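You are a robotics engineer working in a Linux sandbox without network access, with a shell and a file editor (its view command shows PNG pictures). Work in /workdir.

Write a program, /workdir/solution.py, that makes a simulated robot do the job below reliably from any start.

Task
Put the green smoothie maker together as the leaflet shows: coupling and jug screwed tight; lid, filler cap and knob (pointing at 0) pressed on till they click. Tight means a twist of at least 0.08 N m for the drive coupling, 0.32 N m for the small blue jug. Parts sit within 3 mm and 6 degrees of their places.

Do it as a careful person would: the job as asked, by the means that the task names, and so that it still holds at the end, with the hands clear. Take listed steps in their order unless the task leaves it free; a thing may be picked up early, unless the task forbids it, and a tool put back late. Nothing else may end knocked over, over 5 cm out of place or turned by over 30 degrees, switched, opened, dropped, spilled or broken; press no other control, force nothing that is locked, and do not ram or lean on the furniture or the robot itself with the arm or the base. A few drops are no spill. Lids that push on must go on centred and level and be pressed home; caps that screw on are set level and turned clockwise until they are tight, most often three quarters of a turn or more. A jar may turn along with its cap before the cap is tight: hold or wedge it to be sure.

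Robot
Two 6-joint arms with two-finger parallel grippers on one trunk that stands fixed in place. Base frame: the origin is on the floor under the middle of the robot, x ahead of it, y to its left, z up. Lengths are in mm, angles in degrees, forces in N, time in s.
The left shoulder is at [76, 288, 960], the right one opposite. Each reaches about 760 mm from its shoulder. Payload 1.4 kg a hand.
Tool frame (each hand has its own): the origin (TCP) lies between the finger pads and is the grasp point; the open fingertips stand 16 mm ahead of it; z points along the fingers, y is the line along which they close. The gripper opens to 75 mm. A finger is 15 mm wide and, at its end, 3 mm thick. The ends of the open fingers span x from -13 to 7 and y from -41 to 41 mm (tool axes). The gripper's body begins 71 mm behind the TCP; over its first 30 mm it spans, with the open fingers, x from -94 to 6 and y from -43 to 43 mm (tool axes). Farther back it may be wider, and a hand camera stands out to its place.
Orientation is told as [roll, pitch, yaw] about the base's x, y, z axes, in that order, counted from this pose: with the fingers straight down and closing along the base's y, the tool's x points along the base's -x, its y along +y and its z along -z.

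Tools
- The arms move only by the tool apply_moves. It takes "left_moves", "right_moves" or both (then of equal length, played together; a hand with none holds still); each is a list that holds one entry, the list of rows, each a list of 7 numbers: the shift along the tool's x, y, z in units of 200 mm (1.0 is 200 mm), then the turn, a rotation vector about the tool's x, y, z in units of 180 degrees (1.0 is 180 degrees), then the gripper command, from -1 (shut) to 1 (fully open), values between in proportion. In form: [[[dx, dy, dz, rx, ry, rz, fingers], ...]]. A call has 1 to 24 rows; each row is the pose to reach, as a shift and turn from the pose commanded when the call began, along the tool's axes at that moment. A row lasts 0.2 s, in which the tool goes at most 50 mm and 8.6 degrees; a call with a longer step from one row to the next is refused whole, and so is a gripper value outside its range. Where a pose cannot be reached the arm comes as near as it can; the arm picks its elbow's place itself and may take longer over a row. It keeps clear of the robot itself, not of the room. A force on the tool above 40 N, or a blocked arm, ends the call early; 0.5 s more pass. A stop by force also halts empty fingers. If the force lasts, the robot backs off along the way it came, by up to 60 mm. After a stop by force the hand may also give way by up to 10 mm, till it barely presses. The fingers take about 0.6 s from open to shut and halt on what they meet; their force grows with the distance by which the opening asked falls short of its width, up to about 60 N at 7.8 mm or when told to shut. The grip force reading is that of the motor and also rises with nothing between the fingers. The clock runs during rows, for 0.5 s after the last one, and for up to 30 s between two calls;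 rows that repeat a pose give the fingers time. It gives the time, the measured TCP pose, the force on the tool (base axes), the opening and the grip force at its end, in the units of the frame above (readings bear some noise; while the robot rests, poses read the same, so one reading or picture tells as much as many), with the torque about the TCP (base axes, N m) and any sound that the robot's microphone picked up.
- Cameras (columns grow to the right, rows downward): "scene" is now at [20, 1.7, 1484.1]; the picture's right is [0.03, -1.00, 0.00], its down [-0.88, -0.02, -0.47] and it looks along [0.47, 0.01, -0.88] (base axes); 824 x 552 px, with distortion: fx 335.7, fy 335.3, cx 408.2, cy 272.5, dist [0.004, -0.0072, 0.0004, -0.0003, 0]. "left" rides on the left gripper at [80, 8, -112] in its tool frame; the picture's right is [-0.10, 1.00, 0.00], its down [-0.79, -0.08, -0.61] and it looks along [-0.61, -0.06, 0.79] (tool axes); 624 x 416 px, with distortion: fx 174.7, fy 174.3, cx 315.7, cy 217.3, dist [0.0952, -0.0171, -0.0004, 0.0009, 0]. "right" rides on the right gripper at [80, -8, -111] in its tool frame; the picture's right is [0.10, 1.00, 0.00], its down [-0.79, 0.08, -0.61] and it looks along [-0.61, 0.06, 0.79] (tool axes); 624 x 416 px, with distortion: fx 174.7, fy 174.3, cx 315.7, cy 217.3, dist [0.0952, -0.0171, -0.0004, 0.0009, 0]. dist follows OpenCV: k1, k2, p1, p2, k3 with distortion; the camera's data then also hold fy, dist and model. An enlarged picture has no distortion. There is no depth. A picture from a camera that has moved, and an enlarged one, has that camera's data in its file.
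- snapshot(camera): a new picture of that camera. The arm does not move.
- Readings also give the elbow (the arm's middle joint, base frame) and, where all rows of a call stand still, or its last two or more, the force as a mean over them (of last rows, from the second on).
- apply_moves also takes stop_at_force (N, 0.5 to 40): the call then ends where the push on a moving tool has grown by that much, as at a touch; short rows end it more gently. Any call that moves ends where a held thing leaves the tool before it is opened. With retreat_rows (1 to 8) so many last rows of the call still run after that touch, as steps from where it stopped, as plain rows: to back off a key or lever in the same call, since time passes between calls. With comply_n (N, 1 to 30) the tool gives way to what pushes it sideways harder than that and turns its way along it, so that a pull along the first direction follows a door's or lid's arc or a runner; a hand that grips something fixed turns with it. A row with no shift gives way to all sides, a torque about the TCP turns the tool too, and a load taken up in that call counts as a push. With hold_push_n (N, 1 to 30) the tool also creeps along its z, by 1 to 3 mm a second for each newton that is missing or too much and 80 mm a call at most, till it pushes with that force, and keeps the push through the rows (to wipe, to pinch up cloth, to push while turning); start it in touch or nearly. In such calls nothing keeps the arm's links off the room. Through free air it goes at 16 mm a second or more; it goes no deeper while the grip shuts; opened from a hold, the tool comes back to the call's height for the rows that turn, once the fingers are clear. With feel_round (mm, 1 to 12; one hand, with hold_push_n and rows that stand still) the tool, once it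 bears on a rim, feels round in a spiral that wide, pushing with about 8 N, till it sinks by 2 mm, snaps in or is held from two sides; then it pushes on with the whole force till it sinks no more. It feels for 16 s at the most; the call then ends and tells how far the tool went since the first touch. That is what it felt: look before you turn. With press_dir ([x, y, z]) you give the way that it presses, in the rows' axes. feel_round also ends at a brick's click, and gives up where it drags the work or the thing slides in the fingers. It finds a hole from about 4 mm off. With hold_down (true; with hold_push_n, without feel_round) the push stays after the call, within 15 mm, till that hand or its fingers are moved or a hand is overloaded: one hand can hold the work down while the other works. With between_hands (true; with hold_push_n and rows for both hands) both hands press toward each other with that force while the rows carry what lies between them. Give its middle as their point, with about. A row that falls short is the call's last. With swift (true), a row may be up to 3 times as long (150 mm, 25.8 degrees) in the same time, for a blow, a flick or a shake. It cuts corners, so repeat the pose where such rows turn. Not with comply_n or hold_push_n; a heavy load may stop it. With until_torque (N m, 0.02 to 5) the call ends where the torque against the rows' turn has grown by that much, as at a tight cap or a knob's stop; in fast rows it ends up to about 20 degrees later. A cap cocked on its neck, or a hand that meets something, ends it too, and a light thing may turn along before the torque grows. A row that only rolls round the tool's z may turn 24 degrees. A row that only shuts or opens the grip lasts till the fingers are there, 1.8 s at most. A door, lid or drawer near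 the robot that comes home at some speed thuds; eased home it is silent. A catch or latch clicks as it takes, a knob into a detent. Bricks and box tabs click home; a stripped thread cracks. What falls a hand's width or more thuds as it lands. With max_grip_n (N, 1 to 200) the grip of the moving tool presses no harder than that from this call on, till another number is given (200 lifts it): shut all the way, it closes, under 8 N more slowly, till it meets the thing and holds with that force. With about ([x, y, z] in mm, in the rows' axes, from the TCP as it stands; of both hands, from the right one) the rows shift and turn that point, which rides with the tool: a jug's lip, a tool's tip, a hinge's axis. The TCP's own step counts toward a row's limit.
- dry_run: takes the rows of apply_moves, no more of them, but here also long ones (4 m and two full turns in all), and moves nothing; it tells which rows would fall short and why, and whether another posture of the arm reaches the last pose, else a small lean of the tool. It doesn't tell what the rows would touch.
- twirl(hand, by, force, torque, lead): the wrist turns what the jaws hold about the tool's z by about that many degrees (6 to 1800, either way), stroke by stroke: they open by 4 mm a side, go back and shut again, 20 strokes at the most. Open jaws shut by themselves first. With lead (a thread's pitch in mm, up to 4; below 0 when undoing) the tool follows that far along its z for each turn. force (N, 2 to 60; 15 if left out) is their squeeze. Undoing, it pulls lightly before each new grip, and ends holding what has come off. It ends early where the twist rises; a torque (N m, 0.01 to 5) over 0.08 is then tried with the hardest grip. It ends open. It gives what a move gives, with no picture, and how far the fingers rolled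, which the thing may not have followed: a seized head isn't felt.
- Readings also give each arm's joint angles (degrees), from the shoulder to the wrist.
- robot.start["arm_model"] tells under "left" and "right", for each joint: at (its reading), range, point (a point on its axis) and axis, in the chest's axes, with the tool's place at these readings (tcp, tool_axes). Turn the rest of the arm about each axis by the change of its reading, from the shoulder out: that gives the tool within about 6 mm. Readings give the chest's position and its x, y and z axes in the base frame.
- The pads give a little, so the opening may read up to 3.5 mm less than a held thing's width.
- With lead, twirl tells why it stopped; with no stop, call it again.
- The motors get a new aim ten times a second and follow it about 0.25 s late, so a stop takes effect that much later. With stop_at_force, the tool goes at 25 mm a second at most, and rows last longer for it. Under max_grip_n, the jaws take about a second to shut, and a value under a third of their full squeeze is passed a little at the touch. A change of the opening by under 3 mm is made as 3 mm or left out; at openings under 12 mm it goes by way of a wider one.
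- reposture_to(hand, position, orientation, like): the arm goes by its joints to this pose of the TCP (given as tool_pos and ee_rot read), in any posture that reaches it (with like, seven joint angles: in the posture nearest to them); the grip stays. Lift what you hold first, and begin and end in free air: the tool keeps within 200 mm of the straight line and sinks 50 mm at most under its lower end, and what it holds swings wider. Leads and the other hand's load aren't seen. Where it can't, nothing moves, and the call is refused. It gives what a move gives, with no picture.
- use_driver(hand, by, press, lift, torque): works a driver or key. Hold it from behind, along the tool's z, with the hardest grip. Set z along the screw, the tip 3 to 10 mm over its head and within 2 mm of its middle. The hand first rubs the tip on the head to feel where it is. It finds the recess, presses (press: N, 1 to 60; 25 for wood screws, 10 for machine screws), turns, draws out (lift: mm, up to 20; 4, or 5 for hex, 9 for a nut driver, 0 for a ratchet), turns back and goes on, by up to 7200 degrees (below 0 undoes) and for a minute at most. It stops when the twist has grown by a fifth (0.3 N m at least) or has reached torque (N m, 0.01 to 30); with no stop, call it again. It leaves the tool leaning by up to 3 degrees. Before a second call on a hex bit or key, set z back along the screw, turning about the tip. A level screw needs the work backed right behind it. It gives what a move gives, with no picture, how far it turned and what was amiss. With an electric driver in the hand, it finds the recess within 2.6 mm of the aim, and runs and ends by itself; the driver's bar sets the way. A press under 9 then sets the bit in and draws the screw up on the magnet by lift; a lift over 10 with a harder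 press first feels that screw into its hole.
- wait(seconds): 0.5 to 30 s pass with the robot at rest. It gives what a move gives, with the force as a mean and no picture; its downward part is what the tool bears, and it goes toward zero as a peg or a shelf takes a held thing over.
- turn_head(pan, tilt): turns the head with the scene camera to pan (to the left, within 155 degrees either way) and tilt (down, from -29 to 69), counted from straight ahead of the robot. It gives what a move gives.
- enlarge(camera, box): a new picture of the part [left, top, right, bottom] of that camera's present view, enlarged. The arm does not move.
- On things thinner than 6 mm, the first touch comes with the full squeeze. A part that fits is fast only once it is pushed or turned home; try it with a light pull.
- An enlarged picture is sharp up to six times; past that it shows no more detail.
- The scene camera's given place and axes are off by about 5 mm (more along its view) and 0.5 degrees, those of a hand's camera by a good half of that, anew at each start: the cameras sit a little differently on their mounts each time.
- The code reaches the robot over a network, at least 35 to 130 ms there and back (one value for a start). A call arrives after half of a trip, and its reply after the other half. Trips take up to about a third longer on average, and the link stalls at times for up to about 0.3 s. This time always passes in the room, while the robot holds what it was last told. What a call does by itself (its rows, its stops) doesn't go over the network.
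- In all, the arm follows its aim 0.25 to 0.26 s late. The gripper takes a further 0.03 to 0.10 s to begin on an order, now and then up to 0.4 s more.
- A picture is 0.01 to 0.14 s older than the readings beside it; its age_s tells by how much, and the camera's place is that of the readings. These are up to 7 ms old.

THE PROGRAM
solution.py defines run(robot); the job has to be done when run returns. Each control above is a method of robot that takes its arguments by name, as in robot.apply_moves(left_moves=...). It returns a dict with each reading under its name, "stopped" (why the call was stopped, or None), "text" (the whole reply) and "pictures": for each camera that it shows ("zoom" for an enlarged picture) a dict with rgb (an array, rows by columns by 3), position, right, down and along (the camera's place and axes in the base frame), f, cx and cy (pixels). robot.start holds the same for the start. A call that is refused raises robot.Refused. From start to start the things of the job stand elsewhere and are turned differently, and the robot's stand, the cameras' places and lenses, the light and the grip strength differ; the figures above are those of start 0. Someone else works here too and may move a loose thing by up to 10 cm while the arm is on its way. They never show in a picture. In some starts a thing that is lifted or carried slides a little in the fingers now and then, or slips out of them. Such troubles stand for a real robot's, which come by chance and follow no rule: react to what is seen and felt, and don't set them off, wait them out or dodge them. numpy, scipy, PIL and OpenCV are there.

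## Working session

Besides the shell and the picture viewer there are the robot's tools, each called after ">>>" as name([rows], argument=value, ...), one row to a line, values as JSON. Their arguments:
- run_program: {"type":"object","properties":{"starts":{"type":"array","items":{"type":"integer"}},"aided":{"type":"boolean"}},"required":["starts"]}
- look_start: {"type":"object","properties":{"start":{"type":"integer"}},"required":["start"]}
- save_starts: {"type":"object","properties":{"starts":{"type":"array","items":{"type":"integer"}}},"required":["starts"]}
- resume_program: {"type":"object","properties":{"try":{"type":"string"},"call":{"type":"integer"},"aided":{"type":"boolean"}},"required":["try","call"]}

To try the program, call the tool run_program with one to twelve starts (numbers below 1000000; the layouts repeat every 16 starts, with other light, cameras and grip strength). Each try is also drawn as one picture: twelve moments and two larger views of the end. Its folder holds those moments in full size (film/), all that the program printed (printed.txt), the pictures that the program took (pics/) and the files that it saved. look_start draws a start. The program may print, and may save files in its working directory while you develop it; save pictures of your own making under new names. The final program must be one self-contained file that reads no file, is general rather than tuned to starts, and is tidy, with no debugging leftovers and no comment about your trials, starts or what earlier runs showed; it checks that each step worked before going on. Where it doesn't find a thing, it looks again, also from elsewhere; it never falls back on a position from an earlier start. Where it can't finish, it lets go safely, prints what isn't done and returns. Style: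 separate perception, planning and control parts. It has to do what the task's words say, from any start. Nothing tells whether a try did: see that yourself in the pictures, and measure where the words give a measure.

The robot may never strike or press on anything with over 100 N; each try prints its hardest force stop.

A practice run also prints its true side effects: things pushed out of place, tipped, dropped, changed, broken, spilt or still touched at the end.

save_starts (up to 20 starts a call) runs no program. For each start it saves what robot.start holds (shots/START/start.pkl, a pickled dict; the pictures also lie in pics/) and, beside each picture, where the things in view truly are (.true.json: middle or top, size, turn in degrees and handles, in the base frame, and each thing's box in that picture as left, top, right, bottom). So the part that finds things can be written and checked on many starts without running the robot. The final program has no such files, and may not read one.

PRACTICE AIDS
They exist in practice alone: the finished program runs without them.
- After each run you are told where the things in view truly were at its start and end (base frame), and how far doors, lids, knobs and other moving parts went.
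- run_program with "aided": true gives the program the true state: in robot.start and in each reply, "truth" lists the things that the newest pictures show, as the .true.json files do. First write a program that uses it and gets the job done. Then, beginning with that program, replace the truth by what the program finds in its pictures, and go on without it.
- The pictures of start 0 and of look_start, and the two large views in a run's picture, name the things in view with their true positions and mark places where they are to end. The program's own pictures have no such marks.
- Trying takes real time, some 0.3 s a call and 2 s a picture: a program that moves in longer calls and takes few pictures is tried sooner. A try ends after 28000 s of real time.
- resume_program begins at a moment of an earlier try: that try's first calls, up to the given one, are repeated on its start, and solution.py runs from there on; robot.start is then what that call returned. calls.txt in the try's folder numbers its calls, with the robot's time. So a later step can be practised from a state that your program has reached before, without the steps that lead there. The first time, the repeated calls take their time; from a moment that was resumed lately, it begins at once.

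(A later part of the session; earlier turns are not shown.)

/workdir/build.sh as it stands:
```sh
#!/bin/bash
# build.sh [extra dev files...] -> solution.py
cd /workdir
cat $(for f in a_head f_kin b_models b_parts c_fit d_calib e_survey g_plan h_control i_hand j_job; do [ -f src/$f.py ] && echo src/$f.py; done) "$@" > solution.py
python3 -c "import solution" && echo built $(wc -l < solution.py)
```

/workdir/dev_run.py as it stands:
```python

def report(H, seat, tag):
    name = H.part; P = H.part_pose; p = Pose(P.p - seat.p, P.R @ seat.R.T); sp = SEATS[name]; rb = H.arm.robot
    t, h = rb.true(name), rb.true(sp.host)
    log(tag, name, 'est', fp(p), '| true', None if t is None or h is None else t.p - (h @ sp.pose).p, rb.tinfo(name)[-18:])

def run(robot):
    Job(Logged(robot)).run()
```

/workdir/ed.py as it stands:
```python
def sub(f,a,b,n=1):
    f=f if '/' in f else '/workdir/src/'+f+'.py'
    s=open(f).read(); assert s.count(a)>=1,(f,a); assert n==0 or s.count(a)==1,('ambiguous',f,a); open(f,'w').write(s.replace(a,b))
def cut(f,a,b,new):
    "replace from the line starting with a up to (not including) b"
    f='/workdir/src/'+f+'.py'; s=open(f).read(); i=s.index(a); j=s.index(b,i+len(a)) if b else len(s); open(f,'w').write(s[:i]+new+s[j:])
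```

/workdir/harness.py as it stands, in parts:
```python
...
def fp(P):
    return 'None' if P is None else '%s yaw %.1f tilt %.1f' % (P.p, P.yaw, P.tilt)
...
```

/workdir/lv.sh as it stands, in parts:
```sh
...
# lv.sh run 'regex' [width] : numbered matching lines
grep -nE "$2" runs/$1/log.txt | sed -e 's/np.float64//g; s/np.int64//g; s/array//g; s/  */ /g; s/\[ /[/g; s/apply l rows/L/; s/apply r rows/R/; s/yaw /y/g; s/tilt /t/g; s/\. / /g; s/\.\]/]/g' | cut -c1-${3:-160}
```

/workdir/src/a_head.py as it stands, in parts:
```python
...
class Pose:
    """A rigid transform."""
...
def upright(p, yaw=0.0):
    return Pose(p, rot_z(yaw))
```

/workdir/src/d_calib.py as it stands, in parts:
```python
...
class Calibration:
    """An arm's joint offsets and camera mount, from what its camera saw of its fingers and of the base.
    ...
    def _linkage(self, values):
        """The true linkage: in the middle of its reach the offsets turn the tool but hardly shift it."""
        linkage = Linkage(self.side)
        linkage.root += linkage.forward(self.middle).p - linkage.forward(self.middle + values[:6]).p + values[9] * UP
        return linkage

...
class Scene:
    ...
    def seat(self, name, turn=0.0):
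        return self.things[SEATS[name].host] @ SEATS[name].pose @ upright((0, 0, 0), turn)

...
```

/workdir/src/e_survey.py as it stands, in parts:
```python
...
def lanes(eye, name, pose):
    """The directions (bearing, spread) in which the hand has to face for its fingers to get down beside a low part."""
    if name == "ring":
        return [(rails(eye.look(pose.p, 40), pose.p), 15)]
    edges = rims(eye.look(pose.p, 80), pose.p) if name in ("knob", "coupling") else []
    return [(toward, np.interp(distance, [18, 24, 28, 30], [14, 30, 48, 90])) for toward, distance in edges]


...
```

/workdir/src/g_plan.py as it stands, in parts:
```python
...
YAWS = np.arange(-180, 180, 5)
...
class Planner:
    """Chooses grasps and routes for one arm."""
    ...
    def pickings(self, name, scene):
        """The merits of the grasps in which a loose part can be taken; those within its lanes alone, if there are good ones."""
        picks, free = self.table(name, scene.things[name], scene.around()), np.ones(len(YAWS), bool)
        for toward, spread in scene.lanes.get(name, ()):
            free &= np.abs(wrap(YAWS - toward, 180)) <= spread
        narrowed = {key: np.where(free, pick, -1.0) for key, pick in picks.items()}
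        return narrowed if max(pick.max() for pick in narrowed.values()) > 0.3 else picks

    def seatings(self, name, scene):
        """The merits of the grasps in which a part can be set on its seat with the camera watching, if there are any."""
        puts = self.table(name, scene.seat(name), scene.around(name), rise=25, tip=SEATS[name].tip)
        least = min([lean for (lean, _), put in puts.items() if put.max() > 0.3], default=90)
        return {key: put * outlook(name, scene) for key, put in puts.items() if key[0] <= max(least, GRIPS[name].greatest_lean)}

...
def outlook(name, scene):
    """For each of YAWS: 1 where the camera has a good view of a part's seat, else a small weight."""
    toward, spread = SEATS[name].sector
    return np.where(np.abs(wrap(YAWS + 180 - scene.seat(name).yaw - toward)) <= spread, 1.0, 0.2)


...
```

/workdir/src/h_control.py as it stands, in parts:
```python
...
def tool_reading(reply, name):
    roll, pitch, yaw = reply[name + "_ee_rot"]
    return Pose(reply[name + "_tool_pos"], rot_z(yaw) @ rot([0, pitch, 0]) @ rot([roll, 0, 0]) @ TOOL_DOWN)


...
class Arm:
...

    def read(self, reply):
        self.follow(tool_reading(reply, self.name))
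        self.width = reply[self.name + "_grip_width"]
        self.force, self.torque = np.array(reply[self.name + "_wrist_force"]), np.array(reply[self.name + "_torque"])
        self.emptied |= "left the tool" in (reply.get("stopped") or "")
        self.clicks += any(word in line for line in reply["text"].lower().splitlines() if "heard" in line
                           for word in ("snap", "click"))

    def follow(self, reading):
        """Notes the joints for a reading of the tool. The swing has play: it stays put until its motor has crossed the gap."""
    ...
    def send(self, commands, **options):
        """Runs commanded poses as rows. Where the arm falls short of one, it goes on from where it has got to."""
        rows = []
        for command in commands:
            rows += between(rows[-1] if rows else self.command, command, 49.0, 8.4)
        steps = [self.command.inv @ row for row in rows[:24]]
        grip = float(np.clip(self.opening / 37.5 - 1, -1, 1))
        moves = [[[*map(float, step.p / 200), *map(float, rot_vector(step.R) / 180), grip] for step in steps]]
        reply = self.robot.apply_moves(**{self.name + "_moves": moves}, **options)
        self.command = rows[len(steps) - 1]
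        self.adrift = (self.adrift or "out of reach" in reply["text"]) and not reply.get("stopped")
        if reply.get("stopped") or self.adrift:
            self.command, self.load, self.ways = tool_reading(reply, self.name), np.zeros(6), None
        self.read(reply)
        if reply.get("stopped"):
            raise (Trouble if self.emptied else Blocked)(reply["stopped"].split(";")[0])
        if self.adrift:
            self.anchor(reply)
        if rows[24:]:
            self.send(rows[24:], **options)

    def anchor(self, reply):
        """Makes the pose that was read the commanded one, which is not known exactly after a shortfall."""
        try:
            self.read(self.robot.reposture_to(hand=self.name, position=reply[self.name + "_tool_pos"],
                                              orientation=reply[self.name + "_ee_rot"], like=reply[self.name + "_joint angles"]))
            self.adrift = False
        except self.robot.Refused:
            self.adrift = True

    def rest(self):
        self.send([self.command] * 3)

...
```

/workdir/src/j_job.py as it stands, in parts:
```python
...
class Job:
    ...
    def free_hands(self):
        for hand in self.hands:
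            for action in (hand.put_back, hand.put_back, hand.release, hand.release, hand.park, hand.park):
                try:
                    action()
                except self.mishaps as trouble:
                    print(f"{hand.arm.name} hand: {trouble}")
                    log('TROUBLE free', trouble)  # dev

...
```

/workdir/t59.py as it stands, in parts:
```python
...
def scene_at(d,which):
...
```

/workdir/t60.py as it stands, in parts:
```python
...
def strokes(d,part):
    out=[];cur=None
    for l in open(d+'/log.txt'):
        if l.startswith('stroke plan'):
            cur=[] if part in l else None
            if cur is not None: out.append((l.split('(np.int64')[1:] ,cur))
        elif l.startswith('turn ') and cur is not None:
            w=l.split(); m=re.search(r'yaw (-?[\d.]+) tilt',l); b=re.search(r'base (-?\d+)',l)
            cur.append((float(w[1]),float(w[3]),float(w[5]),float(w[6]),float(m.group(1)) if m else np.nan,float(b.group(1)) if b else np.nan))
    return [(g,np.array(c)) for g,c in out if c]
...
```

View /workdir/runs/035_start173/film.png

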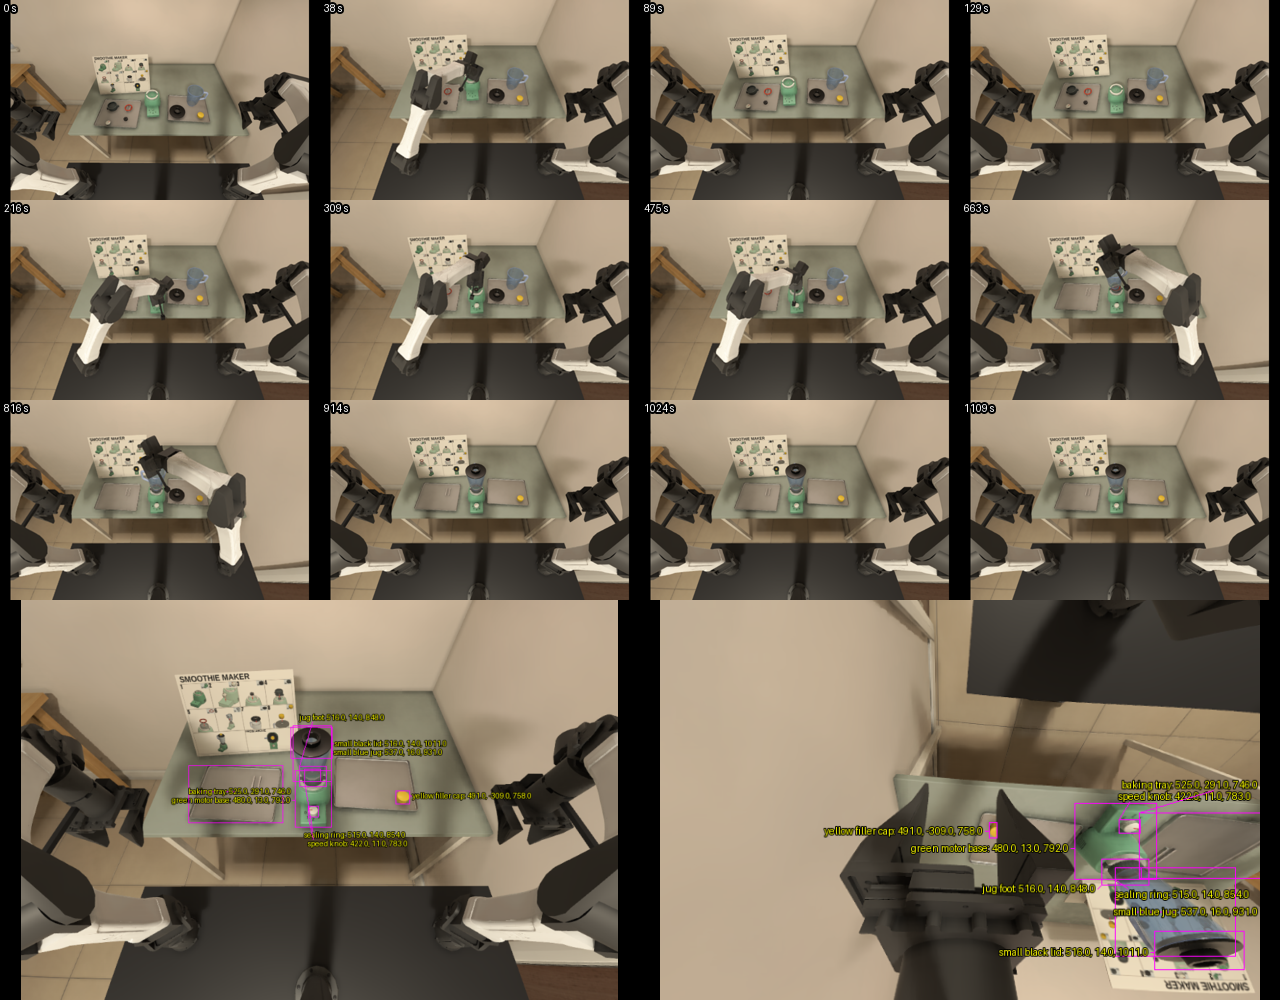

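```bash
cd /workdir; sed -n 815,826p runs/035_start173/calls.txt | cut -c1-300; grep -n "out of reach\|repos\|short\|limit" runs/035_start173/log.txt | cut -c1-330; grep -n "^reach" runs/035_start173/log.txt | tail -22 | head -16;  echo; grep -n "out of reach\|repos\|short\|limit" runs/035_start160/log.txt | cut -c1-330; cat src/f_kin.py
```

```text
815 897.7 s apply_moves
816 897.9 s enlarge
817 898.7 s apply_moves
818 898.7 s enlarge
819 900.1 s apply_moves
820 900.9 s apply_moves
821 901.6 s apply_moves
822 902.4 s apply_moves
823 903.2 s apply_moves
824 903.9 s apply_moves
825 904.7 s apply_moves
826 905.9 s apply_moves
437:reach coupling [-1.3  1.5 -2.7]
486:reach coupling [-1.1  0.5 -2.3]
536:reach coupling [-0.2  0.8 -0.9]
585:reach coupling [ 0.6  0.3 -1.7]
659:reach coupling [-2.   1.  -2.5]
688:reach foot [-0.2 -0.6  0.6]
731:reach ring [ 0.4  0.5 -0. ]
785:reach jug [ 0.   0.2 -0.4]
915:reach jug [ 0.4 -0.3 -2.2]
967:reach jug [-0.3  0.6  1. ]
999:reach jug [-1.5 -0.6 -1.7]
1031:reach jug [ 0.3 -0.4  1.8]
1062:reach jug [-1.9 -0.  -2.7]
1104:reach lid [0.7 0.1 0.8]
1155:reach cap [-6.4 -9.9 -0.6]
1175:reach cap [-10.2  -8.7  -3. ]

1375:  #980 t1094.6 apply  r rows 24 p[ 306.9 -439.1 1086.8] F[-0.1  1.  -1.8] T[0.02, -0.04, -0.01] w62.1/0 right hand out of reach, approached as far as the arm can: row 22 (row 22: joint 4 at its end (1 is at the shoulder); short by 24.0 mm and 2.0 degrees)
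1376:  #981 t1095.5 repos {'hand': 'right', 'position': [306.9, -439.1, 1086.8], 'orientation': [-8.7, -10.8, 3.9], 'like': [-23.8, 3.2, 0.0, 76.0, 87.2, 92.7, -27.2]} r rows 0 p[ 306.5 -438.  1086.8] F[-1.2 -0.3 -0.4] T[-0.03, 0.02, -0.01] w62.1/0 


# =============================================================================
# Geometry of the arms
# =============================================================================

SWING, SHOULDER, ELBOW, PITCH, YAW, ROLL = range(6)
JOINT_LOW = np.array([-140.0, -88, 28, -88, -88, -118])
JOINT_HIGH = np.array([140.0, 118, 175, 88, 88, 118])
UPPER_ARM, FOREARM, FOREARM_BEND = 264.0, np.hypot(245, 60), np.arctan2(60, 245)
WRIST, HAND, TCP_OFFSET = 74.0, 166.3, 44.0


def tool_axes(yaw, lean):
    """The tool with its closing line level, leaning so that the fingers point toward yaw."""
    return rot_z(yaw) @ rot([0, -lean, 0]) @ TOOL_DOWN


class Linkage:
    """One arm's joints: swing, shoulder, elbow, wrist pitch, wrist yaw and roll."""

    def __init__(self, side):
        self.root = np.array([60.0, 300.0 * side, 960.0])

    def chain(self, joints):
        """The tool's pose, and a point and the axis of each joint."""
        swing, shoulder, elbow, pitch, yaw, roll = np.radians(joints)
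        out = np.array([np.cos(swing), np.sin(swing), 0])
        side = np.array([-np.sin(swing), np.cos(swing), 0])
        fore = shoulder + elbow - FOREARM_BEND
        dip = shoulder + elbow + pitch - np.pi / 2
        ahead = np.cos(dip) * out - np.sin(dip) * UP
        under = -np.sin(dip) * out - np.cos(dip) * UP
        at_shoulder = self.root + 20 * out
        at_elbow = at_shoulder + UPPER_ARM * (np.sin(shoulder) * out + np.cos(shoulder) * UP)
        at_pitch = at_elbow + FOREARM * (np.sin(fore) * out + np.cos(fore) * UP)
        at_yaw = at_pitch + WRIST * ahead
        z = np.cos(yaw) * ahead + np.sin(yaw) * side
        level = np.cos(yaw) * side - np.sin(yaw) * ahead
        x, y = np.cos(roll) * under + np.sin(roll) * level, np.cos(roll) * level - np.sin(roll) * under
        pose = Pose(at_yaw + HAND * z + TCP_OFFSET * x, np.array([x, y, z]).T)
        points = np.array([self.root, at_shoulder, at_elbow, at_pitch, at_yaw, at_yaw])
        return pose, points, np.array([UP, side, side, side, -under, z])

    def forward(self, joints):
        return self.chain(joints)[0]

    def jacobian(self, joints, point):
        """Shift of a point in the hand (mm) and turn of the hand, for a radian of each joint."""
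        _, points, axes = self.chain(joints)
        return np.vstack([np.cross(axes, point - points).T, axes.T])

    def inverse(self, pose, least_elbow=0.0):
        """The joint angles for a pose; out of reach, the arm is stretched toward it as far as the elbow may."""
        x, z = pose.R[:, 0], pose.R[:, 2]
        wrist = pose.p - HAND * z - TCP_OFFSET * x - self.root
        swing = np.arctan2(wrist[1], wrist[0])
        out = np.array([np.cos(swing), np.sin(swing), 0])
        side = np.array([-np.sin(swing), np.cos(swing), 0])
        yaw = np.arcsin(np.clip(z @ side, -1, 1))
        dip = np.arctan2(-z[2], z @ out)
        r, h = wrist @ out - 20 - WRIST * np.cos(dip), wrist[2] + WRIST * np.sin(dip)
        bend = np.arccos(np.clip((r * r + h * h - UPPER_ARM ** 2 - FOREARM ** 2) / (2 * UPPER_ARM * FOREARM), -1, 1))
        bend = max(bend, np.radians(least_elbow) - FOREARM_BEND)
        shoulder = np.arctan2(r, h) - np.arctan2(FOREARM * np.sin(bend), UPPER_ARM + FOREARM * np.cos(bend))
        elbow = bend + FOREARM_BEND
        ahead = np.cos(dip) * out - np.sin(dip) * UP
        under = -np.sin(dip) * out - np.cos(dip) * UP
        roll = np.arctan2(x @ (np.cos(yaw) * side - np.sin(yaw) * ahead), x @ under)
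        return np.degrees([swing, shoulder, elbow, dip - shoulder - elbow + np.pi / 2, yaw, roll])
```

```bash
cd /workdir; sed -n 1098,1142p runs/035_start173/log.txt | sed -e 's/np.float64//g; s/np.int64//g; s/array//g; s/  */ /g; s/\[ /[/g; s/apply l rows/L/; s/apply r rows/R/' | cut -c1-170; grep -n "^  #.* r rows" runs/035_start173/log.txt | awk -F'p\\[' '{split($2,a," "); if (a[1]+0<240) print}' | cut -c1-110; echo;  grep -n "^  #.* r rows" runs/035_start160/log.txt | awk -F'p\\[' '{split($2,a," "); if (a[1]+0<240) print}' | cut -c1-110
```

```text
 #779 t856.1 R 1 p[524.2 -138.6 788.6] F[-1.4 -1.6 0.2] T[0.02, 0.0, 0.03] w72.4/0 
look lid [528.3 -136.3 744.2] yaw 0.0 tilt 0.3 q 0.83 345 moved [0.4 0.3 0.4] true lid [528. -136. 744.] yaw -94.0 tilt 0
 #781 t857.6 R 3 p[525.7 -137.9 775.3] F[-0.1 -0.6 1.2] T[0.0, -0.01, -0.03] w72.4/0 
 #782 t858.4 R 1 p[525.6 -138.7 773.2] F[-0.2 -0.8 0.7] T[0.03, 0.02, -0.01] w72.4/0 
 #783 t859.1 R 1 p[527.2 -137.6 771.7] F[0.5 0.4 1.1] T[-0.02, 0.01, -0.01] w72.4/0 
 #784 t859.9 R 1 p[527.6 -139.8 772.1] F[0.4 0.2 -0.2] T[0.02, -0.01, -0.04] w72.4/0 
reach lid [0.7 0.1 0.8]
 #785 t861.5 apply {'max_grip_n': 200} r rows 1 p[526.8 -138.5 771.8] F[-0.1 -1. -0.1] T[0.0, -0.01, 0.0] w50.6/54 
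look lid [527.4 -137.1 744.2] yaw 0.0 tilt 0.4 q 0.84 332 moved [-0.9 -0.8 -0.1] true lid [528. -137. 744.] yaw -94.0 tilt 0
 #787 t863.1 R 3 p[528.6 -137.4 797.8] F[-0.9 -0.6 -1.5] T[0.03, -0.02, 0.02] w50.6/54 
 #789 t863.9 R 1 p[529. -138.5 798.1] F[0.1 -0.2 -1. ] T[0.01, -0.04, -0.03] w50.6/54 
held lid [530.5 -136. 770.7] yaw 0.0 tilt 0.3 q 0.83 334 moved [0.4 0.1 -0. ] true lid [530. -136. 770.] yaw -94.0 tilt 0
 #791 t869.5 R 23 p[513. 10. 1059.8] F[0.7 -0.5 -0.8] T[0.04, -0.01, 0.0] w50.6/54 
look jug [521.1 14. 857.8] yaw 5.1 tilt 0.3 q 0.84 288 moved [2.2 0.1 1.4] true jug [514.6 13.1 856. ] yaw 5.0 tilt 0
held lid [517.2 17. 1031.2] yaw 15.3 tilt 0.0 q 0.86 332 moved [-0.2 0.1 -0. ] true lid [512. 16. 1030.] yaw -78.0 tilt 0
 #794 t872.0 R 2 p[515.8 6.8 1041.2] F[3.8 2.3 0.7] T[0.05, 0.03, 0.03] w50.6/54 
look jug [520.8 14.9 857.7] yaw 5.2 tilt 0.2 q 0.91 267 moved [-0.3 0.9 -0.1] true jug [514.6 13.1 856. ] yaw 5.0 tilt 0
gauge lid est [-1.4 0.2 15.9] yaw 0.1 tilt 0.3 | true [-0.6 -0.1 15.5] ] yaw -79.0 tilt 0
line [-0.6 -0.9 0. ] high 5.7 [0 0 0 1 0]
 #796 t873.1 R 1 p[516. 6.5 1041.3] F[0.7 1.7 -0.4] T[0.04, 0.0, 0.03] w50.6/54 
line [-0.8 -0.5 0. ] high 5.3 [0 0 0 0 0]
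 #797 t874.2 R 3 p[515.8 8.8 1037.6] F[-1.7 -0.8 -1.2] T[0.03, -0.02, -0.01] w50.6/54 
 #798 t875.2 R 2 p[516. 8.7 1031.7] F[-1.5 -0.9 -0.9] T[0.03, 0.01, 0.01] w50.6/54 
held lid [519.4 14.7 1002.8] yaw 15.0 tilt 1.3 q 0.85 332 moved [-0.1 -0.1 0. ] true lid [515. 13. 1000.] yaw -79.0 tilt 1
look jug [519.6 14.2 858.1] yaw 5.3 tilt 0.2 q 0.81 252 moved [-1.2 -0.7 0.4] true jug [514.6 13.1 856. ] yaw 5.0 tilt 0
gauge lid est [-0.7 0.1 5.4] yaw -0.2 tilt 1.1 | true [0.4 -0.1 4.5] ] yaw -79.0 tilt 1
 #801 t877.1 R 3 p[516.6 8.5 1028.5] F[-1.3 -1.1 -1.5] T[-0.01, 0.0, 0.06] w50.6/54 
 #802 t878.2 R 3 p[519.2 10.6 1027.5] F[-1. -1. -0.7] T[0.0, -0.01, 0.01] w50.6/54 
 #803 t879.0 R 1 p[519.3 10.4 1027.5] F[0.3 -0.9 1.6] T[0.02, 0.01, -0.01] w50.6/54 
 #804 t880.1 R 3 p[518. 9.8 1024.9] F[-1.5 -0.8 9.1] T[0.04, -0.11, 0.0] w50.6/54 
press 8 [520.8 15.6 995.7] yaw 15.1 tilt 2.0 lid [518. 15. 996.] yaw -79.0 tilt 1 base [515.5 13.6 740. ] yaw -179.0 tilt 0
 #805 t881.1 R 2 p[517.1 7.3 1023.5] F[0.5 0. 12.2] T[0.07, -0.16, 0.01] w50.6/54 
press 12 [519. 14.1 994.3] yaw 15.2 tilt 2.4 lid [517. 14. 996.] yaw -79.0 tilt 1 base [515.5 13.6 740. ] yaw -179.0 tilt 0
 #806 t882.1 R 2 p[514.9 6. 1021.3] F[-1.1 0.6 14.4] T[0.14, -0.18, 0.0] w50.6/54 
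press 16 [516.7 12.3 992. ] yaw 15.1 tilt 3.0 lid [516. 14. 996.] yaw -79.0 tilt 1 base [515.5 13.6 740. ] yaw -179.0 tilt 0
 #807 t883.5 R 2 p[517.7 8.7 1025.2] F[0.4 0.4 0.8] T[0.13, -0.11, 0.03] w50.6/54 heard: snap | stopped in row 2 (right hand): the arm was blocked; the commanded pose is 
 #808 t884.5 R 1 p[518.1 8.8 1026. ] F[2.1 0.4 1.2] T[-0.01, -0.08, 0.02] w50.6/54 
 #809 t885.3 R 1 p[517.2 8. 1026. ] F[1.3 0.6 -0.4] T[0.03, -0.13, 0.0] w50.6/54 
 #810 t886.3 R 1 p[515.1 6.1 1024.2] F[0.3 -0.5 -0.1] T[0.04, -0.05, -0.02] w72.6/0 
 #811 t887.5 R 3 p[510.6 2.7 1042.8] F[-1.8 -1.4 -1.8] T[0.06, -0.02, 0.01] w72.6/0 
look jug [521.2 15.3 857.1] yaw -8.9 tilt 0.2 q 0.78 217 moved [1.6 1.1 -1. ] true jug [515.6 14.1 856. ] yaw 5.0 tilt 0
look lid [520.8 15.2 996.7] yaw 15.0 tilt 0.1 q 0.92 346 moved [-0.8 -0.5 0.1] true lid [516. 14. 996.] yaw -79.0 tilt 0
examine lid [-0.5 -0.5 0.1] yaw 23.9 tilt 0.2 lid [516. 14. 996.] yaw -79.0 tilt 0 base [515.5 13.6 740. ] yaw -179.0 tilt 0
DONE lid
plan cap 0.1297719639886632 ((0), (45), 0) 24.786315250210293
2:  #2 t2.7 apply  r rows 4 p[ 229.3 -429.4 1001.3] F[1.1 0.  1. ] T[-0.04, 0.04, -0.02] w75.0/0 
67:  #60 t87.7 apply  r rows 21 p[ 228.8 -424.1  998.9] F[ 1.  -0.2  0.6] T[0.0, -0.03, -0.03] w75.0/0 
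899:  #645 t693.7 apply  r rows 24 p[ 228.1 -423.9  998.3] F[ 1.1 -0.4  0.2] T[-0.02, 0.01, -0.04] w39.8/0 
1159:  #828 t912.4 apply  r rows 3 p[ 226.  -428.4 1011.9] F[-0.3 -0.5 -0.8] T[0.02, -0.03, 0.0] w62.5/0 
1179:  #847 t939.2 apply  r rows 5 p[ 226.3 -426.9 1010.3] F[ 0.   0.7 -0.1] T[0.0, -0.02, -0.01] w62.5/0 
1202:  #871 t970.1 apply  r rows 5 p[ 226.6 -428.8 1011.8] F[ 0.3  0.7 -0.3] T[0.02, -0.04, -0.02] w62.0/0 
1222:  #890 t996.8 apply  r rows 5 p[ 227.1 -428.6 1011.3] F[ 0.1  0.3 -1. ] T[0.03, -0.02, -0.01] w62.0/0 
1241:  #908 t1023.0 apply  r rows 5 p[ 224.9 -427.4 1010.7] F[ 0.4  0.2 -1. ] T[0.0, -0.06, 0.02] w62.0/0 
1265:  #933 t1055.9 apply  r rows 5 p[ 226.3 -427.8 1010. ] F[ 0.7  0.3 -0.1] T[0.0, -0.05, 0.0] w62.0/0 
1284:  #951 t1081.5 apply  r rows 5 p[ 226.1 -427.1 1011.8] F[ 0.2 -0.3 -0.5] T[0.01, -0.02, -0.01] w62.0/0 
1304:  #971 t1108.5 apply  r rows 5 p[ 225.3 -427.5 1010.8] F[-0.4  0.1 -0.7] T[0.04, -0.01, -0.04] w62.0/0 

2:  #2 t8.5 apply  r rows 20 p[ 229.8 -429.4 1002.5] F[ 1.3 -0.6  0.3] T[-0.07, -0.01, -0.02] w75.0/0 
46:  #45 t49.8 apply  r rows 23 p[ 228.  -431.2 1001.9] F[-0.3 -0.2 -0.4] T[0.0, -0.01, -0.01] w75.0/0 
1075:  #770 t826.4 apply  r rows 3 p[ 226.8 -430.6 1001.3] F[ 0.6 -0.2 -0.4] T[-0.02, 0.01, -0.02] w39.9/0 
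1377:  #982 t1097.5 apply  r rows 7 p[ 227.1 -431.9 1000.5] F[ 0.5 -0.6  0.9] T[-0.02, 0.02, -0.01] w62.1/0 
1407:  #1007 t1137.1 apply  r rows 7 p[ 227.3 -432.  1002.3] F[ 1.4 -0.5  1.1] T[-0.02, -0.02, -0.01] w61.8/0 
```

```bash
cd /workdir; grep -h "stopped" runs/03*_start*/log.txt | sed -e 's/.*w[0-9.]*\/[0-9]* //' | cut -c1-260 | sed -e 's/[0-9]\+/N/g' | sort | uniq -c | sort -rn | head; grep -c "stopped" runs/03[15]_start*/log.txt | grep -v ":0"; grep -n -B1 -A2 "stopped" runs/035_start160/log.txt | cut -c1-420
```

```text
      6 stopped in row N (right hand): the arm was blocked; the commanded pose is now the measured one
      6 TROUBLE cap stopped in row N (right hand): the arm was blocked
      3 stopped in row N (right hand): the arm was blocked (hand on something outside); the commanded pose is now the measured one
      3 TROUBLE cap stopped in row N (right hand): the arm was blocked (hand on something outside)
      1 stopped in row N (left hand): the held thing left the tool; the commanded pose is now the measured one
      1 heard: snap | stopped in row N (right hand): the arm was blocked; the commanded pose is now the measured one
      1 heard: snap | stopped in row N (right hand): the arm was blocked (hand on something outside); the commanded pose is now the measured one
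      1 TROUBLE coupling stopped in row N (left hand): the held thing left the tool
runs/031_start148/log.txt:2
runs/031_start151/log.txt:14
runs/031_start156/log.txt:2
runs/035_start160/log.txt:1
runs/035_start173/log.txt:1
1352-press 24 [ 455.7    0.8 1007.3] yaw 31.5 tilt 3.7 cap [ 453.    1. 1020.] yaw -1.0 tilt 1 base [453.4   0.3 740. ] yaw -149.0 tilt 0
1353:  #962 t1075.1 apply  r rows 2 p[ 452.4    1.8 1047.8] F[-0.5  0.5  0.8] T[0.01, -0.04, -0.01] w42.0/60 stopped in row 2 (right hand): the arm was blocked (hand on something outside); the commanded pose is now the measured one
1354-  #963 t1075.9 apply  r rows 1 p[ 448.4   -2.6 1045.4] F[-0.4  0.1  2.3] T[0.06, 0.03, -0.09] w42.0/60 
1355-  #964 t1076.8 apply  r rows 1 p[ 447.4   -2.  1045.9] F[ 0.8 -0.4  1.6] T[0.03, -0.02, -0.06] w42.0/59 
```

```bash
cd /workdir; python3 - <<'E'
from ed import *
cut('h_control','''        reply = self.robot.apply_moves(**''','''    def rest(self):''','''        reply = self.robot.apply_moves(**{self.name + "_moves": moves}, **options)
        self.command = rows[len(steps) - 1]
        self.read(reply)
        if reply.get("stopped") or "out of reach" in reply["text"] or self.adrift:
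            self.anchor()
        if reply.get("stopped"):
            raise (Trouble if self.emptied else Blocked)(reply["stopped"].split(";")[0])
        if rows[24:]:
            self.send(rows[24:], **options)

    def anchor(self):
        """Makes the pose that was last read the commanded one, which is not known exactly after a stop or a shortfall."""
        self.command, self.load, self.ways, self.adrift = tool_reading(self.reply, self.name), np.zeros(6), None, True
        self.follow(self.command)
        position, orientation, angles = (self.reply[self.name + key] for key in ("_tool_pos", "_ee_rot", "_joint angles"))
        with suppress(self.robot.Refused):
            self.read(self.robot.reposture_to(hand=self.name, position=position, orientation=orientation, like=angles))
            self.adrift = False

''')
sub('h_control','''    def read(self, reply):
''','''    def read(self, reply):
        self.reply = reply
''')
sub('j_job','''hand.release, hand.release, hand.park, hand.park):''','''hand.release, hand.release, hand.park, hand.park, hand.arm.anchor):''')
E
./build.sh harness.py dev_run.py; sed -n 60,79p runs/035_start169/log.txt | cut -c1-170; grep "^cal" runs/035_start169/log.txt | cut -c1-120; cat t42.py | head -40
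```

```text
built 2282
  #54 t81.0 apply  l rows 23 p[430.9  -2.4 911.3] F[ 0.6  0.2 -0.1] T[0.03, -0.01, -0.04] w75.1/0 
look base [428.4 -46.6 740.2] yaw 5.9 tilt 0.3 q 0.97 679 moved [-0.3 -1.   0.2] true base [428.7 -44.7 740. ] yaw 6.0 tilt 0
cal [ 0.   0.5  0.  -3.7 -1.3 -0.9  0.1  0.1 -0.   0.7] [428.6 -46.3 740. ] yaw 6.0 tilt 0.0 [0.8 1.1 0.5 0.9]
  #56 t84.9 apply  l rows 15 p[435.4 -40.1 910.1] F[ 0.8 -0.3  0.3] T[-0.01, 0.04, -0.02] w75.1/0 
look base [429.4 -46.7 740.8] yaw 6.2 tilt 0.3 q 0.95 558 moved [ 0.8 -0.4  0.8] true base [428.7 -44.7 740. ] yaw 6.0 tilt 0
cal [ 0.   0.5  0.3 -3.9 -1.3 -0.9  0.   0.1 -0.   0.7] [429.  -45.9 740. ] yaw 6.1 tilt 0.0 [0.3 1.4 0.5 1.1 1.5]
plan knob -inf (np.int64(-100), np.int64(-45), 0) -40.1976753661603
  #58 t91.1 apply  l rows 22 p[ 227.8  420.7 1001.4] F[ 0.7  0.2 -0.6] T[0.03, 0.0, 0.02] w75.1/0 
  #59 t92.2 turn_ {'pan': 0, 'tilt': 57} 
find base [429.  -45.9] [431.8 -50.8 730.5] yaw 5.6 tilt 0.4 q 0.86 true base [428.7 -44.7 740. ] yaw 6.0 tilt 0
find jug [ 606.5 -369.8] [ 615.  -374.2  734.4] yaw -75.3 tilt 0.1 q 0.84 true jug [ 611.8 -368.1  744. ] yaw -76.0 tilt 0
find lid [ 497.8 -284.8] [ 497.7 -284.7  736.6] yaw 0.0 tilt 0.5 q 0.90 true lid [ 497. -280.  744.] yaw -76.0 tilt 0
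find cap [ 511.  -447.2] [ 511.1 -447.3  739.4] yaw -4.6 tilt 0.5 q 0.98 true cap [ 512. -444.  744.] yaw -76.0 tilt 0
find ring [550.4 114.7] [550.5 114.7 747.4] yaw -0.0 tilt 0.5 q 0.94 true ring [552. 120. 752.] yaw -96.0 tilt 0
lanes ring [(174, 15)]
find foot [598.  248.8] [598.1 248.9 737.1] yaw 140.3 tilt 0.5 q 0.91 true foot [598. 254. 744.] yaw -40.0 tilt 0
find coupling [454.3 124.4] [454.3 124.4 742.7] yaw 0.0 tilt 0.3 q 0.87 true coupling [457. 130. 744.] yaw -96.0 tilt 0
find knob [452.2 312.5] [452.1 312.5 742.5] yaw 55.8 tilt 0.1 q 0.88 true knob [455. 320. 744.] yaw 55.0 tilt 0
lanes knob [(np.float64(84.0), np.float64(16.666666666666668))]
plan stop knob [452. 258. 744.] -inf (np.int64(85), np.int64(15), 0) -180
cal [ 0.   0.3 -0.2 -0.4  0.1  0.1 -0.   0.1  0.   1. ] [548.3 -72.8 740. ] yaw 3.8 tilt 0.0 [0.3]
cal [-0.1  0.   0.5 -0.9  0.9 -1.1 -0.  -0.  -0.   1.6] [547.6 -72.1 740. ] yaw 5.2 tilt 0.0 [0.7 0.7]
cal [-0.1  0.3  0.5 -1.1  0.9 -1.1 -0.1  0.  -0.   1.5] [547.6 -71.5 740. ] yaw 5.3 tilt 0.0 [0.8 0.8 0.6]
cal [-0.1  0.6  0.3 -1.2  1.1 -1.2  0.  -0.  -0.   1.5] [547.7 -71.1 740. ] yaw 5.4 tilt 0.0 [0.7 1.  0.7 0.5]
cal [-0.1  0.5  0.4 -1.1  1.1 -1.3 -0.  -0.  -0.   1.4] [547.5 -71.3 740. ] yaw 5.5 tilt 0.0 [0.7 1.4 0.8 0.5 2. ]
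cal [ 0.   0.3  0.5 -1.   1.  -1.3 -0.  -0.  -0.   1.2] [429.1 -44.8 740. ] yaw 7.0 tilt 0.0 [0.9 1.6 0.9 0.6 1.9 0.7]
cal [ 0.   0.2  0.5 -1.   1.1 -1.3 -0.  -0.  -0.   1.1] [429.1 -44.9 740. ] yaw 7.0 tilt 0.0 [1.1 1.8 1.  0.5 1.8 0.5 0.
cal [ 0.   0.  -0.7 -2.5 -1.1 -1.2  0.   0.  -0.   0.9] [428.7 -45.4 740. ] yaw 6.5 tilt 0.0 [0.2]
cal [ 0.  -0.   0.4 -3.5 -1.4 -0.9  0.  -0.  -0.   1.2] [428.7 -44.9 740. ] yaw 6.1 tilt 0.0 [0.7 0.7]
cal [ 0.   0.3  0.2 -3.7 -1.5 -0.9 -0.1 -0.  -0.   0.8] [428.7 -45.6 740. ] yaw 6.1 tilt 0.0 [0.7 0.9 0.3]
cal [ 0.   0.5  0.  -3.7 -1.3 -0.9  0.1  0.1 -0.   0.7] [428.6 -46.3 740. ] yaw 6.0 tilt 0.0 [0.8 1.1 0.5 0.9]
cal [ 0.   0.5  0.3 -3.9 -1.3 -0.9  0.   0.1 -0.   0.7] [429.  -45.9 740. ] yaw 6.1 tilt 0.0 [0.3 1.4 0.5 1.1 1.5]
from t40 import *
import time
for s in (115,127):
    S,v=scene_run('runs/024_start%d'%s,last=True)
    for n in ('knob','coupling','foot','ring'):
        S.things[n]=S.seat(n); S.mounted.append(n)
    P=Planner(Calibration(-1,Pose())); sp=free_spots('jug',S); print(len(sp)); d=np.hypot(*(sp-P.linkage.root)[:,:2].T); o=np.argsort(d)[:6]; print(sp[o,:2].tolist(),d[o])
    t=time.time()
    try: g,pl=P.stopover('jug',S); print(g,pl.p,pl.yaw)
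    except Trouble as e: print(e)
    print(time.time()-t)
    print({k:round(v.max(),2) for k,v in P.seatings('jug',S).items() if v.max()>0})
    print({k:round(v.max(),2) for k,v in P.table('jug',S.things['jug'],S.around()).items() if v.max()>0})
    print({k:round(v.max(),2) for k,v in P.table('jug',upright(sp[o[0]]),S.around('jug')).items() if v.max()>0})
```

```bash
cd /workdir; python3 - <<'E'
from ed import *
sub('h_control','''        self.follow(self.command)
''','')
E
./build.sh harness.py dev_run.py; cat > t62.py <<'E'
from t59 import *
S,v=scene_at('runs/035_start169',1)
S.things['base']=upright([429,-45.9,740],6.1); S.lanes['knob']=[(84,16.7)]
C=Calibration(1,Pose()); C.values=np.array([0,.5,.3,-3.9,-1.3,-.9,0,.1,0,.7]); C.linkage=C._linkage(C.values)
P=Planner(C)
print({k:fp(p) for k,p in S.things.items()})
def summary(T):
    for k,m in T.items():
        if m.max()>0: print('  ',k,round(m.max(),2),YAWS[m>0].tolist(), np.round(m[m>0],1).tolist())
print('seat',S.seat('knob').yaw); summary(P.seatings('knob',S)); print(YAWS[outlook('knob',S)==1])
print('pick'); summary(P.pickings('knob',S))
print('right'); P=Planner(Calibration(-1,Pose())); summary(P.seatings('knob',S))
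E
python3 t62.py | cut -c1-220
```

```text
built 2281
{'table': '[0. 0. 0.] yaw 0.0 tilt 0.0', 'robot': '[0. 0. 0.] yaw 0.0 tilt 0.0', 'base': '[429.  -45.9 740. ] yaw 6.1 tilt 0.0', 'jug': '[ 615.  -374.2  744. ] yaw -75.3 tilt 0.0', 'lid': '[ 497.7 -284.7  744. ] yaw 0.0 
seat -83.89999999999999
   (np.int64(-45), 0) 0.32 [80, 85] [0.3, 0.1]
   (np.int64(-40), 0) 0.2 [80, 85] [0.2, 0.2]
   (np.int64(-35), 0) 0.19 [85] [0.2]
   (np.int64(-30), 0) 0.18 [85] [0.2]
   (np.int64(25), 0) 0.07 [-20] [0.1]
   (np.int64(50), 0) 0.34 [-100] [0.3]
   (np.int64(55), 0) 0.62 [-100, -95] [0.6, 0.1]
   (np.int64(60), 0) 0.65 [-100, -95] [0.7, 0.1]
[-180 -175 -170 -165 -160 -155 -150 -145 -140 -135 -130 -125 -120 -115 -110 -105 -100   65   70   75   80   85   90   95  100  105  110  115  120  125  130  135  140  145  150  155  160  165  170
  175]
pick
   (np.int64(-45), 0) 0.62 [-110, -105, -100, -95, -90, -85, -80, 80, 85, 90, 95, 100] [0.6, 0.6, 0.6, 0.6, 0.6, 0.6, 0.4, 0.4, 0.6, 0.6, 0.6, 0.6]
   (np.int64(-40), 0) 0.93 [-110, -105, -100, -95, -90, -85, -80, 75, 80, 85, 90, 95, 100] [0.9, 0.9, 0.9, 0.9, 0.9, 0.9, 0.9, 0.4, 0.8, 0.9, 0.9, 0.9, 0.9]
   (np.int64(-35), 0) 1.09 [-110, -105, -100, -95, -90, -85, -80, 70, 75, 80, 85, 90, 95, 100] [1.0, 1.0, 1.1, 1.1, 1.1, 1.1, 1.1, 0.4, 0.8, 1.1, 1.1, 1.1, 1.1, 1.1]
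   (np.int64(-30), 0) 1.12 [-110, -105, -100, -95, -90, -85, -80, 70, 75, 80, 85, 90, 95, 100] [1.1, 1.1, 1.1, 1.1, 1.1, 1.1, 1.1, 0.8, 1.1, 1.1, 1.1, 1.1, 1.1, 1.1]
   (np.int64(-25), 0) 1.16 [-110, -105, -100, -95, -90, -85, -80, 70, 75, 80, 85, 90, 95, 100] [1.1, 1.1, 1.1, 1.1, 1.1, 1.1, 1.1, 1.2, 1.2, 1.1, 1.1, 1.1, 1.1, 1.1]
   (np.int64(-20), 0) 1.19 [-110, -105, -100, -95, -90, -85, -80, 70, 75, 80, 85, 90, 95, 100] [1.1, 1.1, 1.1, 1.1, 1.1, 1.2, 1.2, 1.2, 1.2, 1.2, 1.2, 1.2, 1.1, 1.1]
   (np.int64(-15), 0) 1.21 [-110, -105, -100, -95, -90, -85, -80, 70, 75, 80, 85, 90, 95, 100] [1.0, 1.1, 1.2, 1.2, 1.2, 1.2, 1.2, 1.2, 1.2, 1.2, 1.2, 1.2, 1.2, 1.2]
   (np.int64(-10), 0) 1.23 [-110, -105, -100, -95, -90, -85, -80, 70, 75, 80, 85, 90, 95, 100] [0.9, 1.2, 1.2, 1.2, 1.2, 1.2, 1.2, 1.2, 1.2, 1.2, 1.2, 1.2, 1.2, 1.2]
   (np.int64(-5), 0) 1.25 [-110, -105, -100, -95, -90, -85, -80, 70, 75, 80, 85, 90, 95, 100] [0.8, 1.2, 1.2, 1.2, 1.2, 1.2, 1.2, 1.3, 1.2, 1.2, 1.2, 1.2, 1.2, 1.2]
   (np.int64(0), 0) 1.27 [-110, -105, -100, -95, -90, -85, -80, 70, 75, 80, 85, 90, 95, 100] [0.7, 1.0, 1.2, 1.2, 1.2, 1.2, 1.2, 1.3, 1.3, 1.2, 1.2, 1.2, 1.2, 1.2]
   (np.int64(5), 0) 1.28 [-110, -105, -100, -95, -90, -85, -80, 70, 75, 80, 85, 90, 95, 100] [0.5, 0.9, 1.2, 1.2, 1.2, 1.2, 1.3, 1.3, 1.3, 1.3, 1.3, 1.2, 1.2, 1.2]
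   (np.int64(10), 0) 1.28 [-110, -105, -100, -95, -90, -85, -80, 70, 75, 80, 85, 90, 95, 100] [0.4, 0.7, 1.1, 1.2, 1.2, 1.3, 1.3, 1.3, 1.3, 1.3, 1.3, 1.2, 1.2, 1.2]
   (np.int64(15), 0) 1.29 [-110, -105, -100, -95, -90, -85, -80, 70, 75, 80, 85, 90, 95, 100] [0.2, 0.6, 0.9, 1.2, 1.2, 1.3, 1.3, 1.3, 1.3, 1.3, 1.3, 1.3, 1.2, 1.2]
   (np.int64(20), 0) 1.28 [-105, -100, -95, -90, -85, -80, 70, 75, 80, 85, 90, 95, 100] [0.4, 0.8, 1.1, 1.2, 1.3, 1.3, 1.3, 1.3, 1.3, 1.3, 1.2, 1.2, 1.0]
   (np.int64(25), 0) 1.28 [-100, -95, -90, -85, -80, 70, 75, 80, 85, 90, 95, 100] [0.6, 0.9, 1.2, 1.2, 1.3, 1.3, 1.3, 1.3, 1.3, 1.2, 1.2, 0.8]
   (np.int64(30), 0) 1.27 [-100, -95, -90, -85, -80, 70, 75, 80, 85, 90, 95, 100] [0.3, 0.7, 1.1, 1.2, 1.2, 1.3, 1.3, 1.2, 1.2, 1.2, 1.0, 0.6]
   (np.int64(35), 0) 1.25 [-95, -90, -85, -80, 70, 75, 80, 85, 90, 95, 100] [0.5, 0.9, 1.2, 1.2, 1.3, 1.2, 1.2, 1.2, 1.2, 0.8, 0.4]
   (np.int64(40), 0) 1.23 [-95, -90, -85, -80, 70, 75, 80, 85, 90, 95] [0.2, 0.6, 1.1, 1.2, 1.2, 1.2, 1.2, 1.2, 0.9, 0.5]
   (np.int64(45), 0) 1.21 [-90, -85, -80, 70, 75, 80, 85, 90, 95] [0.4, 0.8, 1.2, 1.2, 1.2, 1.2, 1.1, 0.7, 0.2]
   (np.int64(50), 0) 0.77 [-85, -80, 70, 75, 80, 85, 90] [0.5, 0.7, 0.8, 0.8, 0.8, 0.6, 0.4]
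right
   (np.int64(-45), 0) 0.1 [-80, -75] [0.1, 0.1]
   (np.int64(-40), 0) 0.1 [-75] [0.1]
   (np.int64(-35), 0) 0.09 [-75] [0.1]
   (np.int64(-25), 0) 0.03 [-70] [0.0]
   (np.int64(15), 0) 0.17 [-25, -20, -15, -10, -5, 0, 5, 10, 15, 20, 25, 30, 35, 40] [0.1, 0.1, 0.1, 0.1, 0.1, 0.1, 0.1, 0.1, 0.1, 0.1, 0.1, 0.1, 0.1, 0.2]
   (np.int64(20), 0) 0.1 [-25, -20, -15, -10, -5, 0, 5, 10, 15, 20, 25, 30, 35] [0.1, 0.1, 0.1, 0.1, 0.1, 0.1, 0.1, 0.1, 0.1, 0.1, 0.1, 0.1, 0.1]
   (np.int64(25), 0) 0.09 [30] [0.1]
   (np.int64(55), 0) 0.58 [105] [0.6]
   (np.int64(60), 0) 0.62 [105] [0.6]
```

```bash
cd /workdir; for d in $(ls -d runs/0[123]*_start* | awk -F'start' '$2%16==9 || $2%16==2 || $2%16==3'); do echo $d $(grep -h "^plan knob\|^plan stop knob" $d/log.txt 2>/dev/null | grep -v "inf" | tail -1 | sed -e 's/np.float64//g; s/np.int64//g; s/  */ /g' | cut -c1-70) $(grep -c "TROUBLE knob" $d/log.txt) $(grep -c "DONE knob" $d/log.txt) $(grep -h "^gauge knob" -B1 $d/log.txt | grep "^look base" | head -1 | sed 's/.*true//' ); done 2>/dev/null | tail -22; grep -h "^plan knob" runs/03[15]*/log.txt | grep -v inf | sed -e 's/np.float64//g; s/np.int64//g; s/  */ /g' | awk '{printf "%.2f %s %s; ", $3,$4,$5}'
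```

```text
runs/016_start9 plan knob ((-10.96500635237334), ((0), (15), 0), (103.0)) 0 0
runs/017_start2 plan knob ((1.3100467551983277), ((60), (-25), 0), (106.50877249304915 0 0 base [434.7 -20.8 740. ] yaw 49.0 tilt 0
runs/017_start3 0 0
runs/018_start3 0 0
runs/019_start9 plan knob ((-10.965003457138943), ((0), (15), 0), (2.0)) 6 0
runs/021_start105 0 0
runs/021_start98 0 0
runs/021_start99 0 0
runs/024_start114 3 1 base [394.2 -73.2 740. ] yaw 50.0 tilt 0
runs/024_start115 0 1 base [384.6 -51.8 740. ] yaw 42.0 tilt 0
runs/024_start121 8 0
runs/028_start114 1 1 base [434.7 -20.8 740. ] yaw 49.0 tilt 0
runs/028_start115 0 1 base [384.6 -51.8 740. ] yaw 42.0 tilt 0
runs/028_start121 8 0 base [431.8 -45.3 740. ] yaw 7.0 tilt 0
runs/030_start130 plan knob 1.4640806552819159 ((0), (25), 0) 2.0240530422720155 8 0
runs/030_start131 plan knob 1.4941698323628216 ((30), (25), 0) 0.4174824255908334 8 0
runs/030_start137 plan knob -0.9378976495391096 ((40), (50), 0) -1.4906597258199668 0 1 base [425.8 -44.3 740. ] yaw 7.0 tilt 0
runs/031_start146 plan knob 1.5035540009043546 ((-70), (25), 0) 1.1716275115932149 1 1 base [434.7 -20.8 740. ] yaw 49.0 tilt 0
runs/031_start147 plan knob 1.4911248305903644 ((-85), (25), 0) 0.793926678252177 0 1 base [384.6 -51.8 740. ] yaw 42.0 tilt 0
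runs/035_start162 plan knob 1.503294031849102 ((-85), (25), 0) 1.3358478306265624 0 1 base [434.7 -20.8 740. ] yaw 49.0 tilt 0
runs/035_start163 plan knob 1.499152978197831 ((-65), (25), 0) 1.5780356954447825 1 1 base [384.6 -51.8 740. ] yaw 42.0 tilt 0
runs/035_start169 8 0
1.52 ((-100), (20),; 1.57 ((40), (25),; 1.50 ((-70), (25),; 1.49 ((-85), (25),; 1.59 ((-30), (25),; 1.52 ((-30), (30),; 1.51 ((-50), (30),; 1.52 ((-45), (30),; 1.54 ((75), (25),; 1.26 ((-100), (30),; 1.25 ((-100), (30),; 1.45 ((-105), (25),; 1.42 ((-105), (25),; 1.49 ((-100), (25),; 1.49 ((-100), (25),; 1.58 ((-40), (20),; 0.37 ((20), (-15),; 0.32 ((20), (-20),; 0.31 ((15), (-15),; 1.51 ((-85), (25),; 1.48 ((-80), (25),; 1.55 ((-75), (25),; 1.53 ((-95), (25),; 1.53 ((-95), (25),; 1.50 ((-85), (25),; 1.50 ((-65), (25),; 0.83 ((-65), (35),; 1.52 ((-50), (30),; 0.86 ((-95), (20),; 1.00 ((45), (-10),; 1.57 ((-55), (20),; 1.55 ((-60), (25),; 0.80 ((-65), (40),; 0.56 ((-60), (35),; 1.54 ((-65), (25),; 
```

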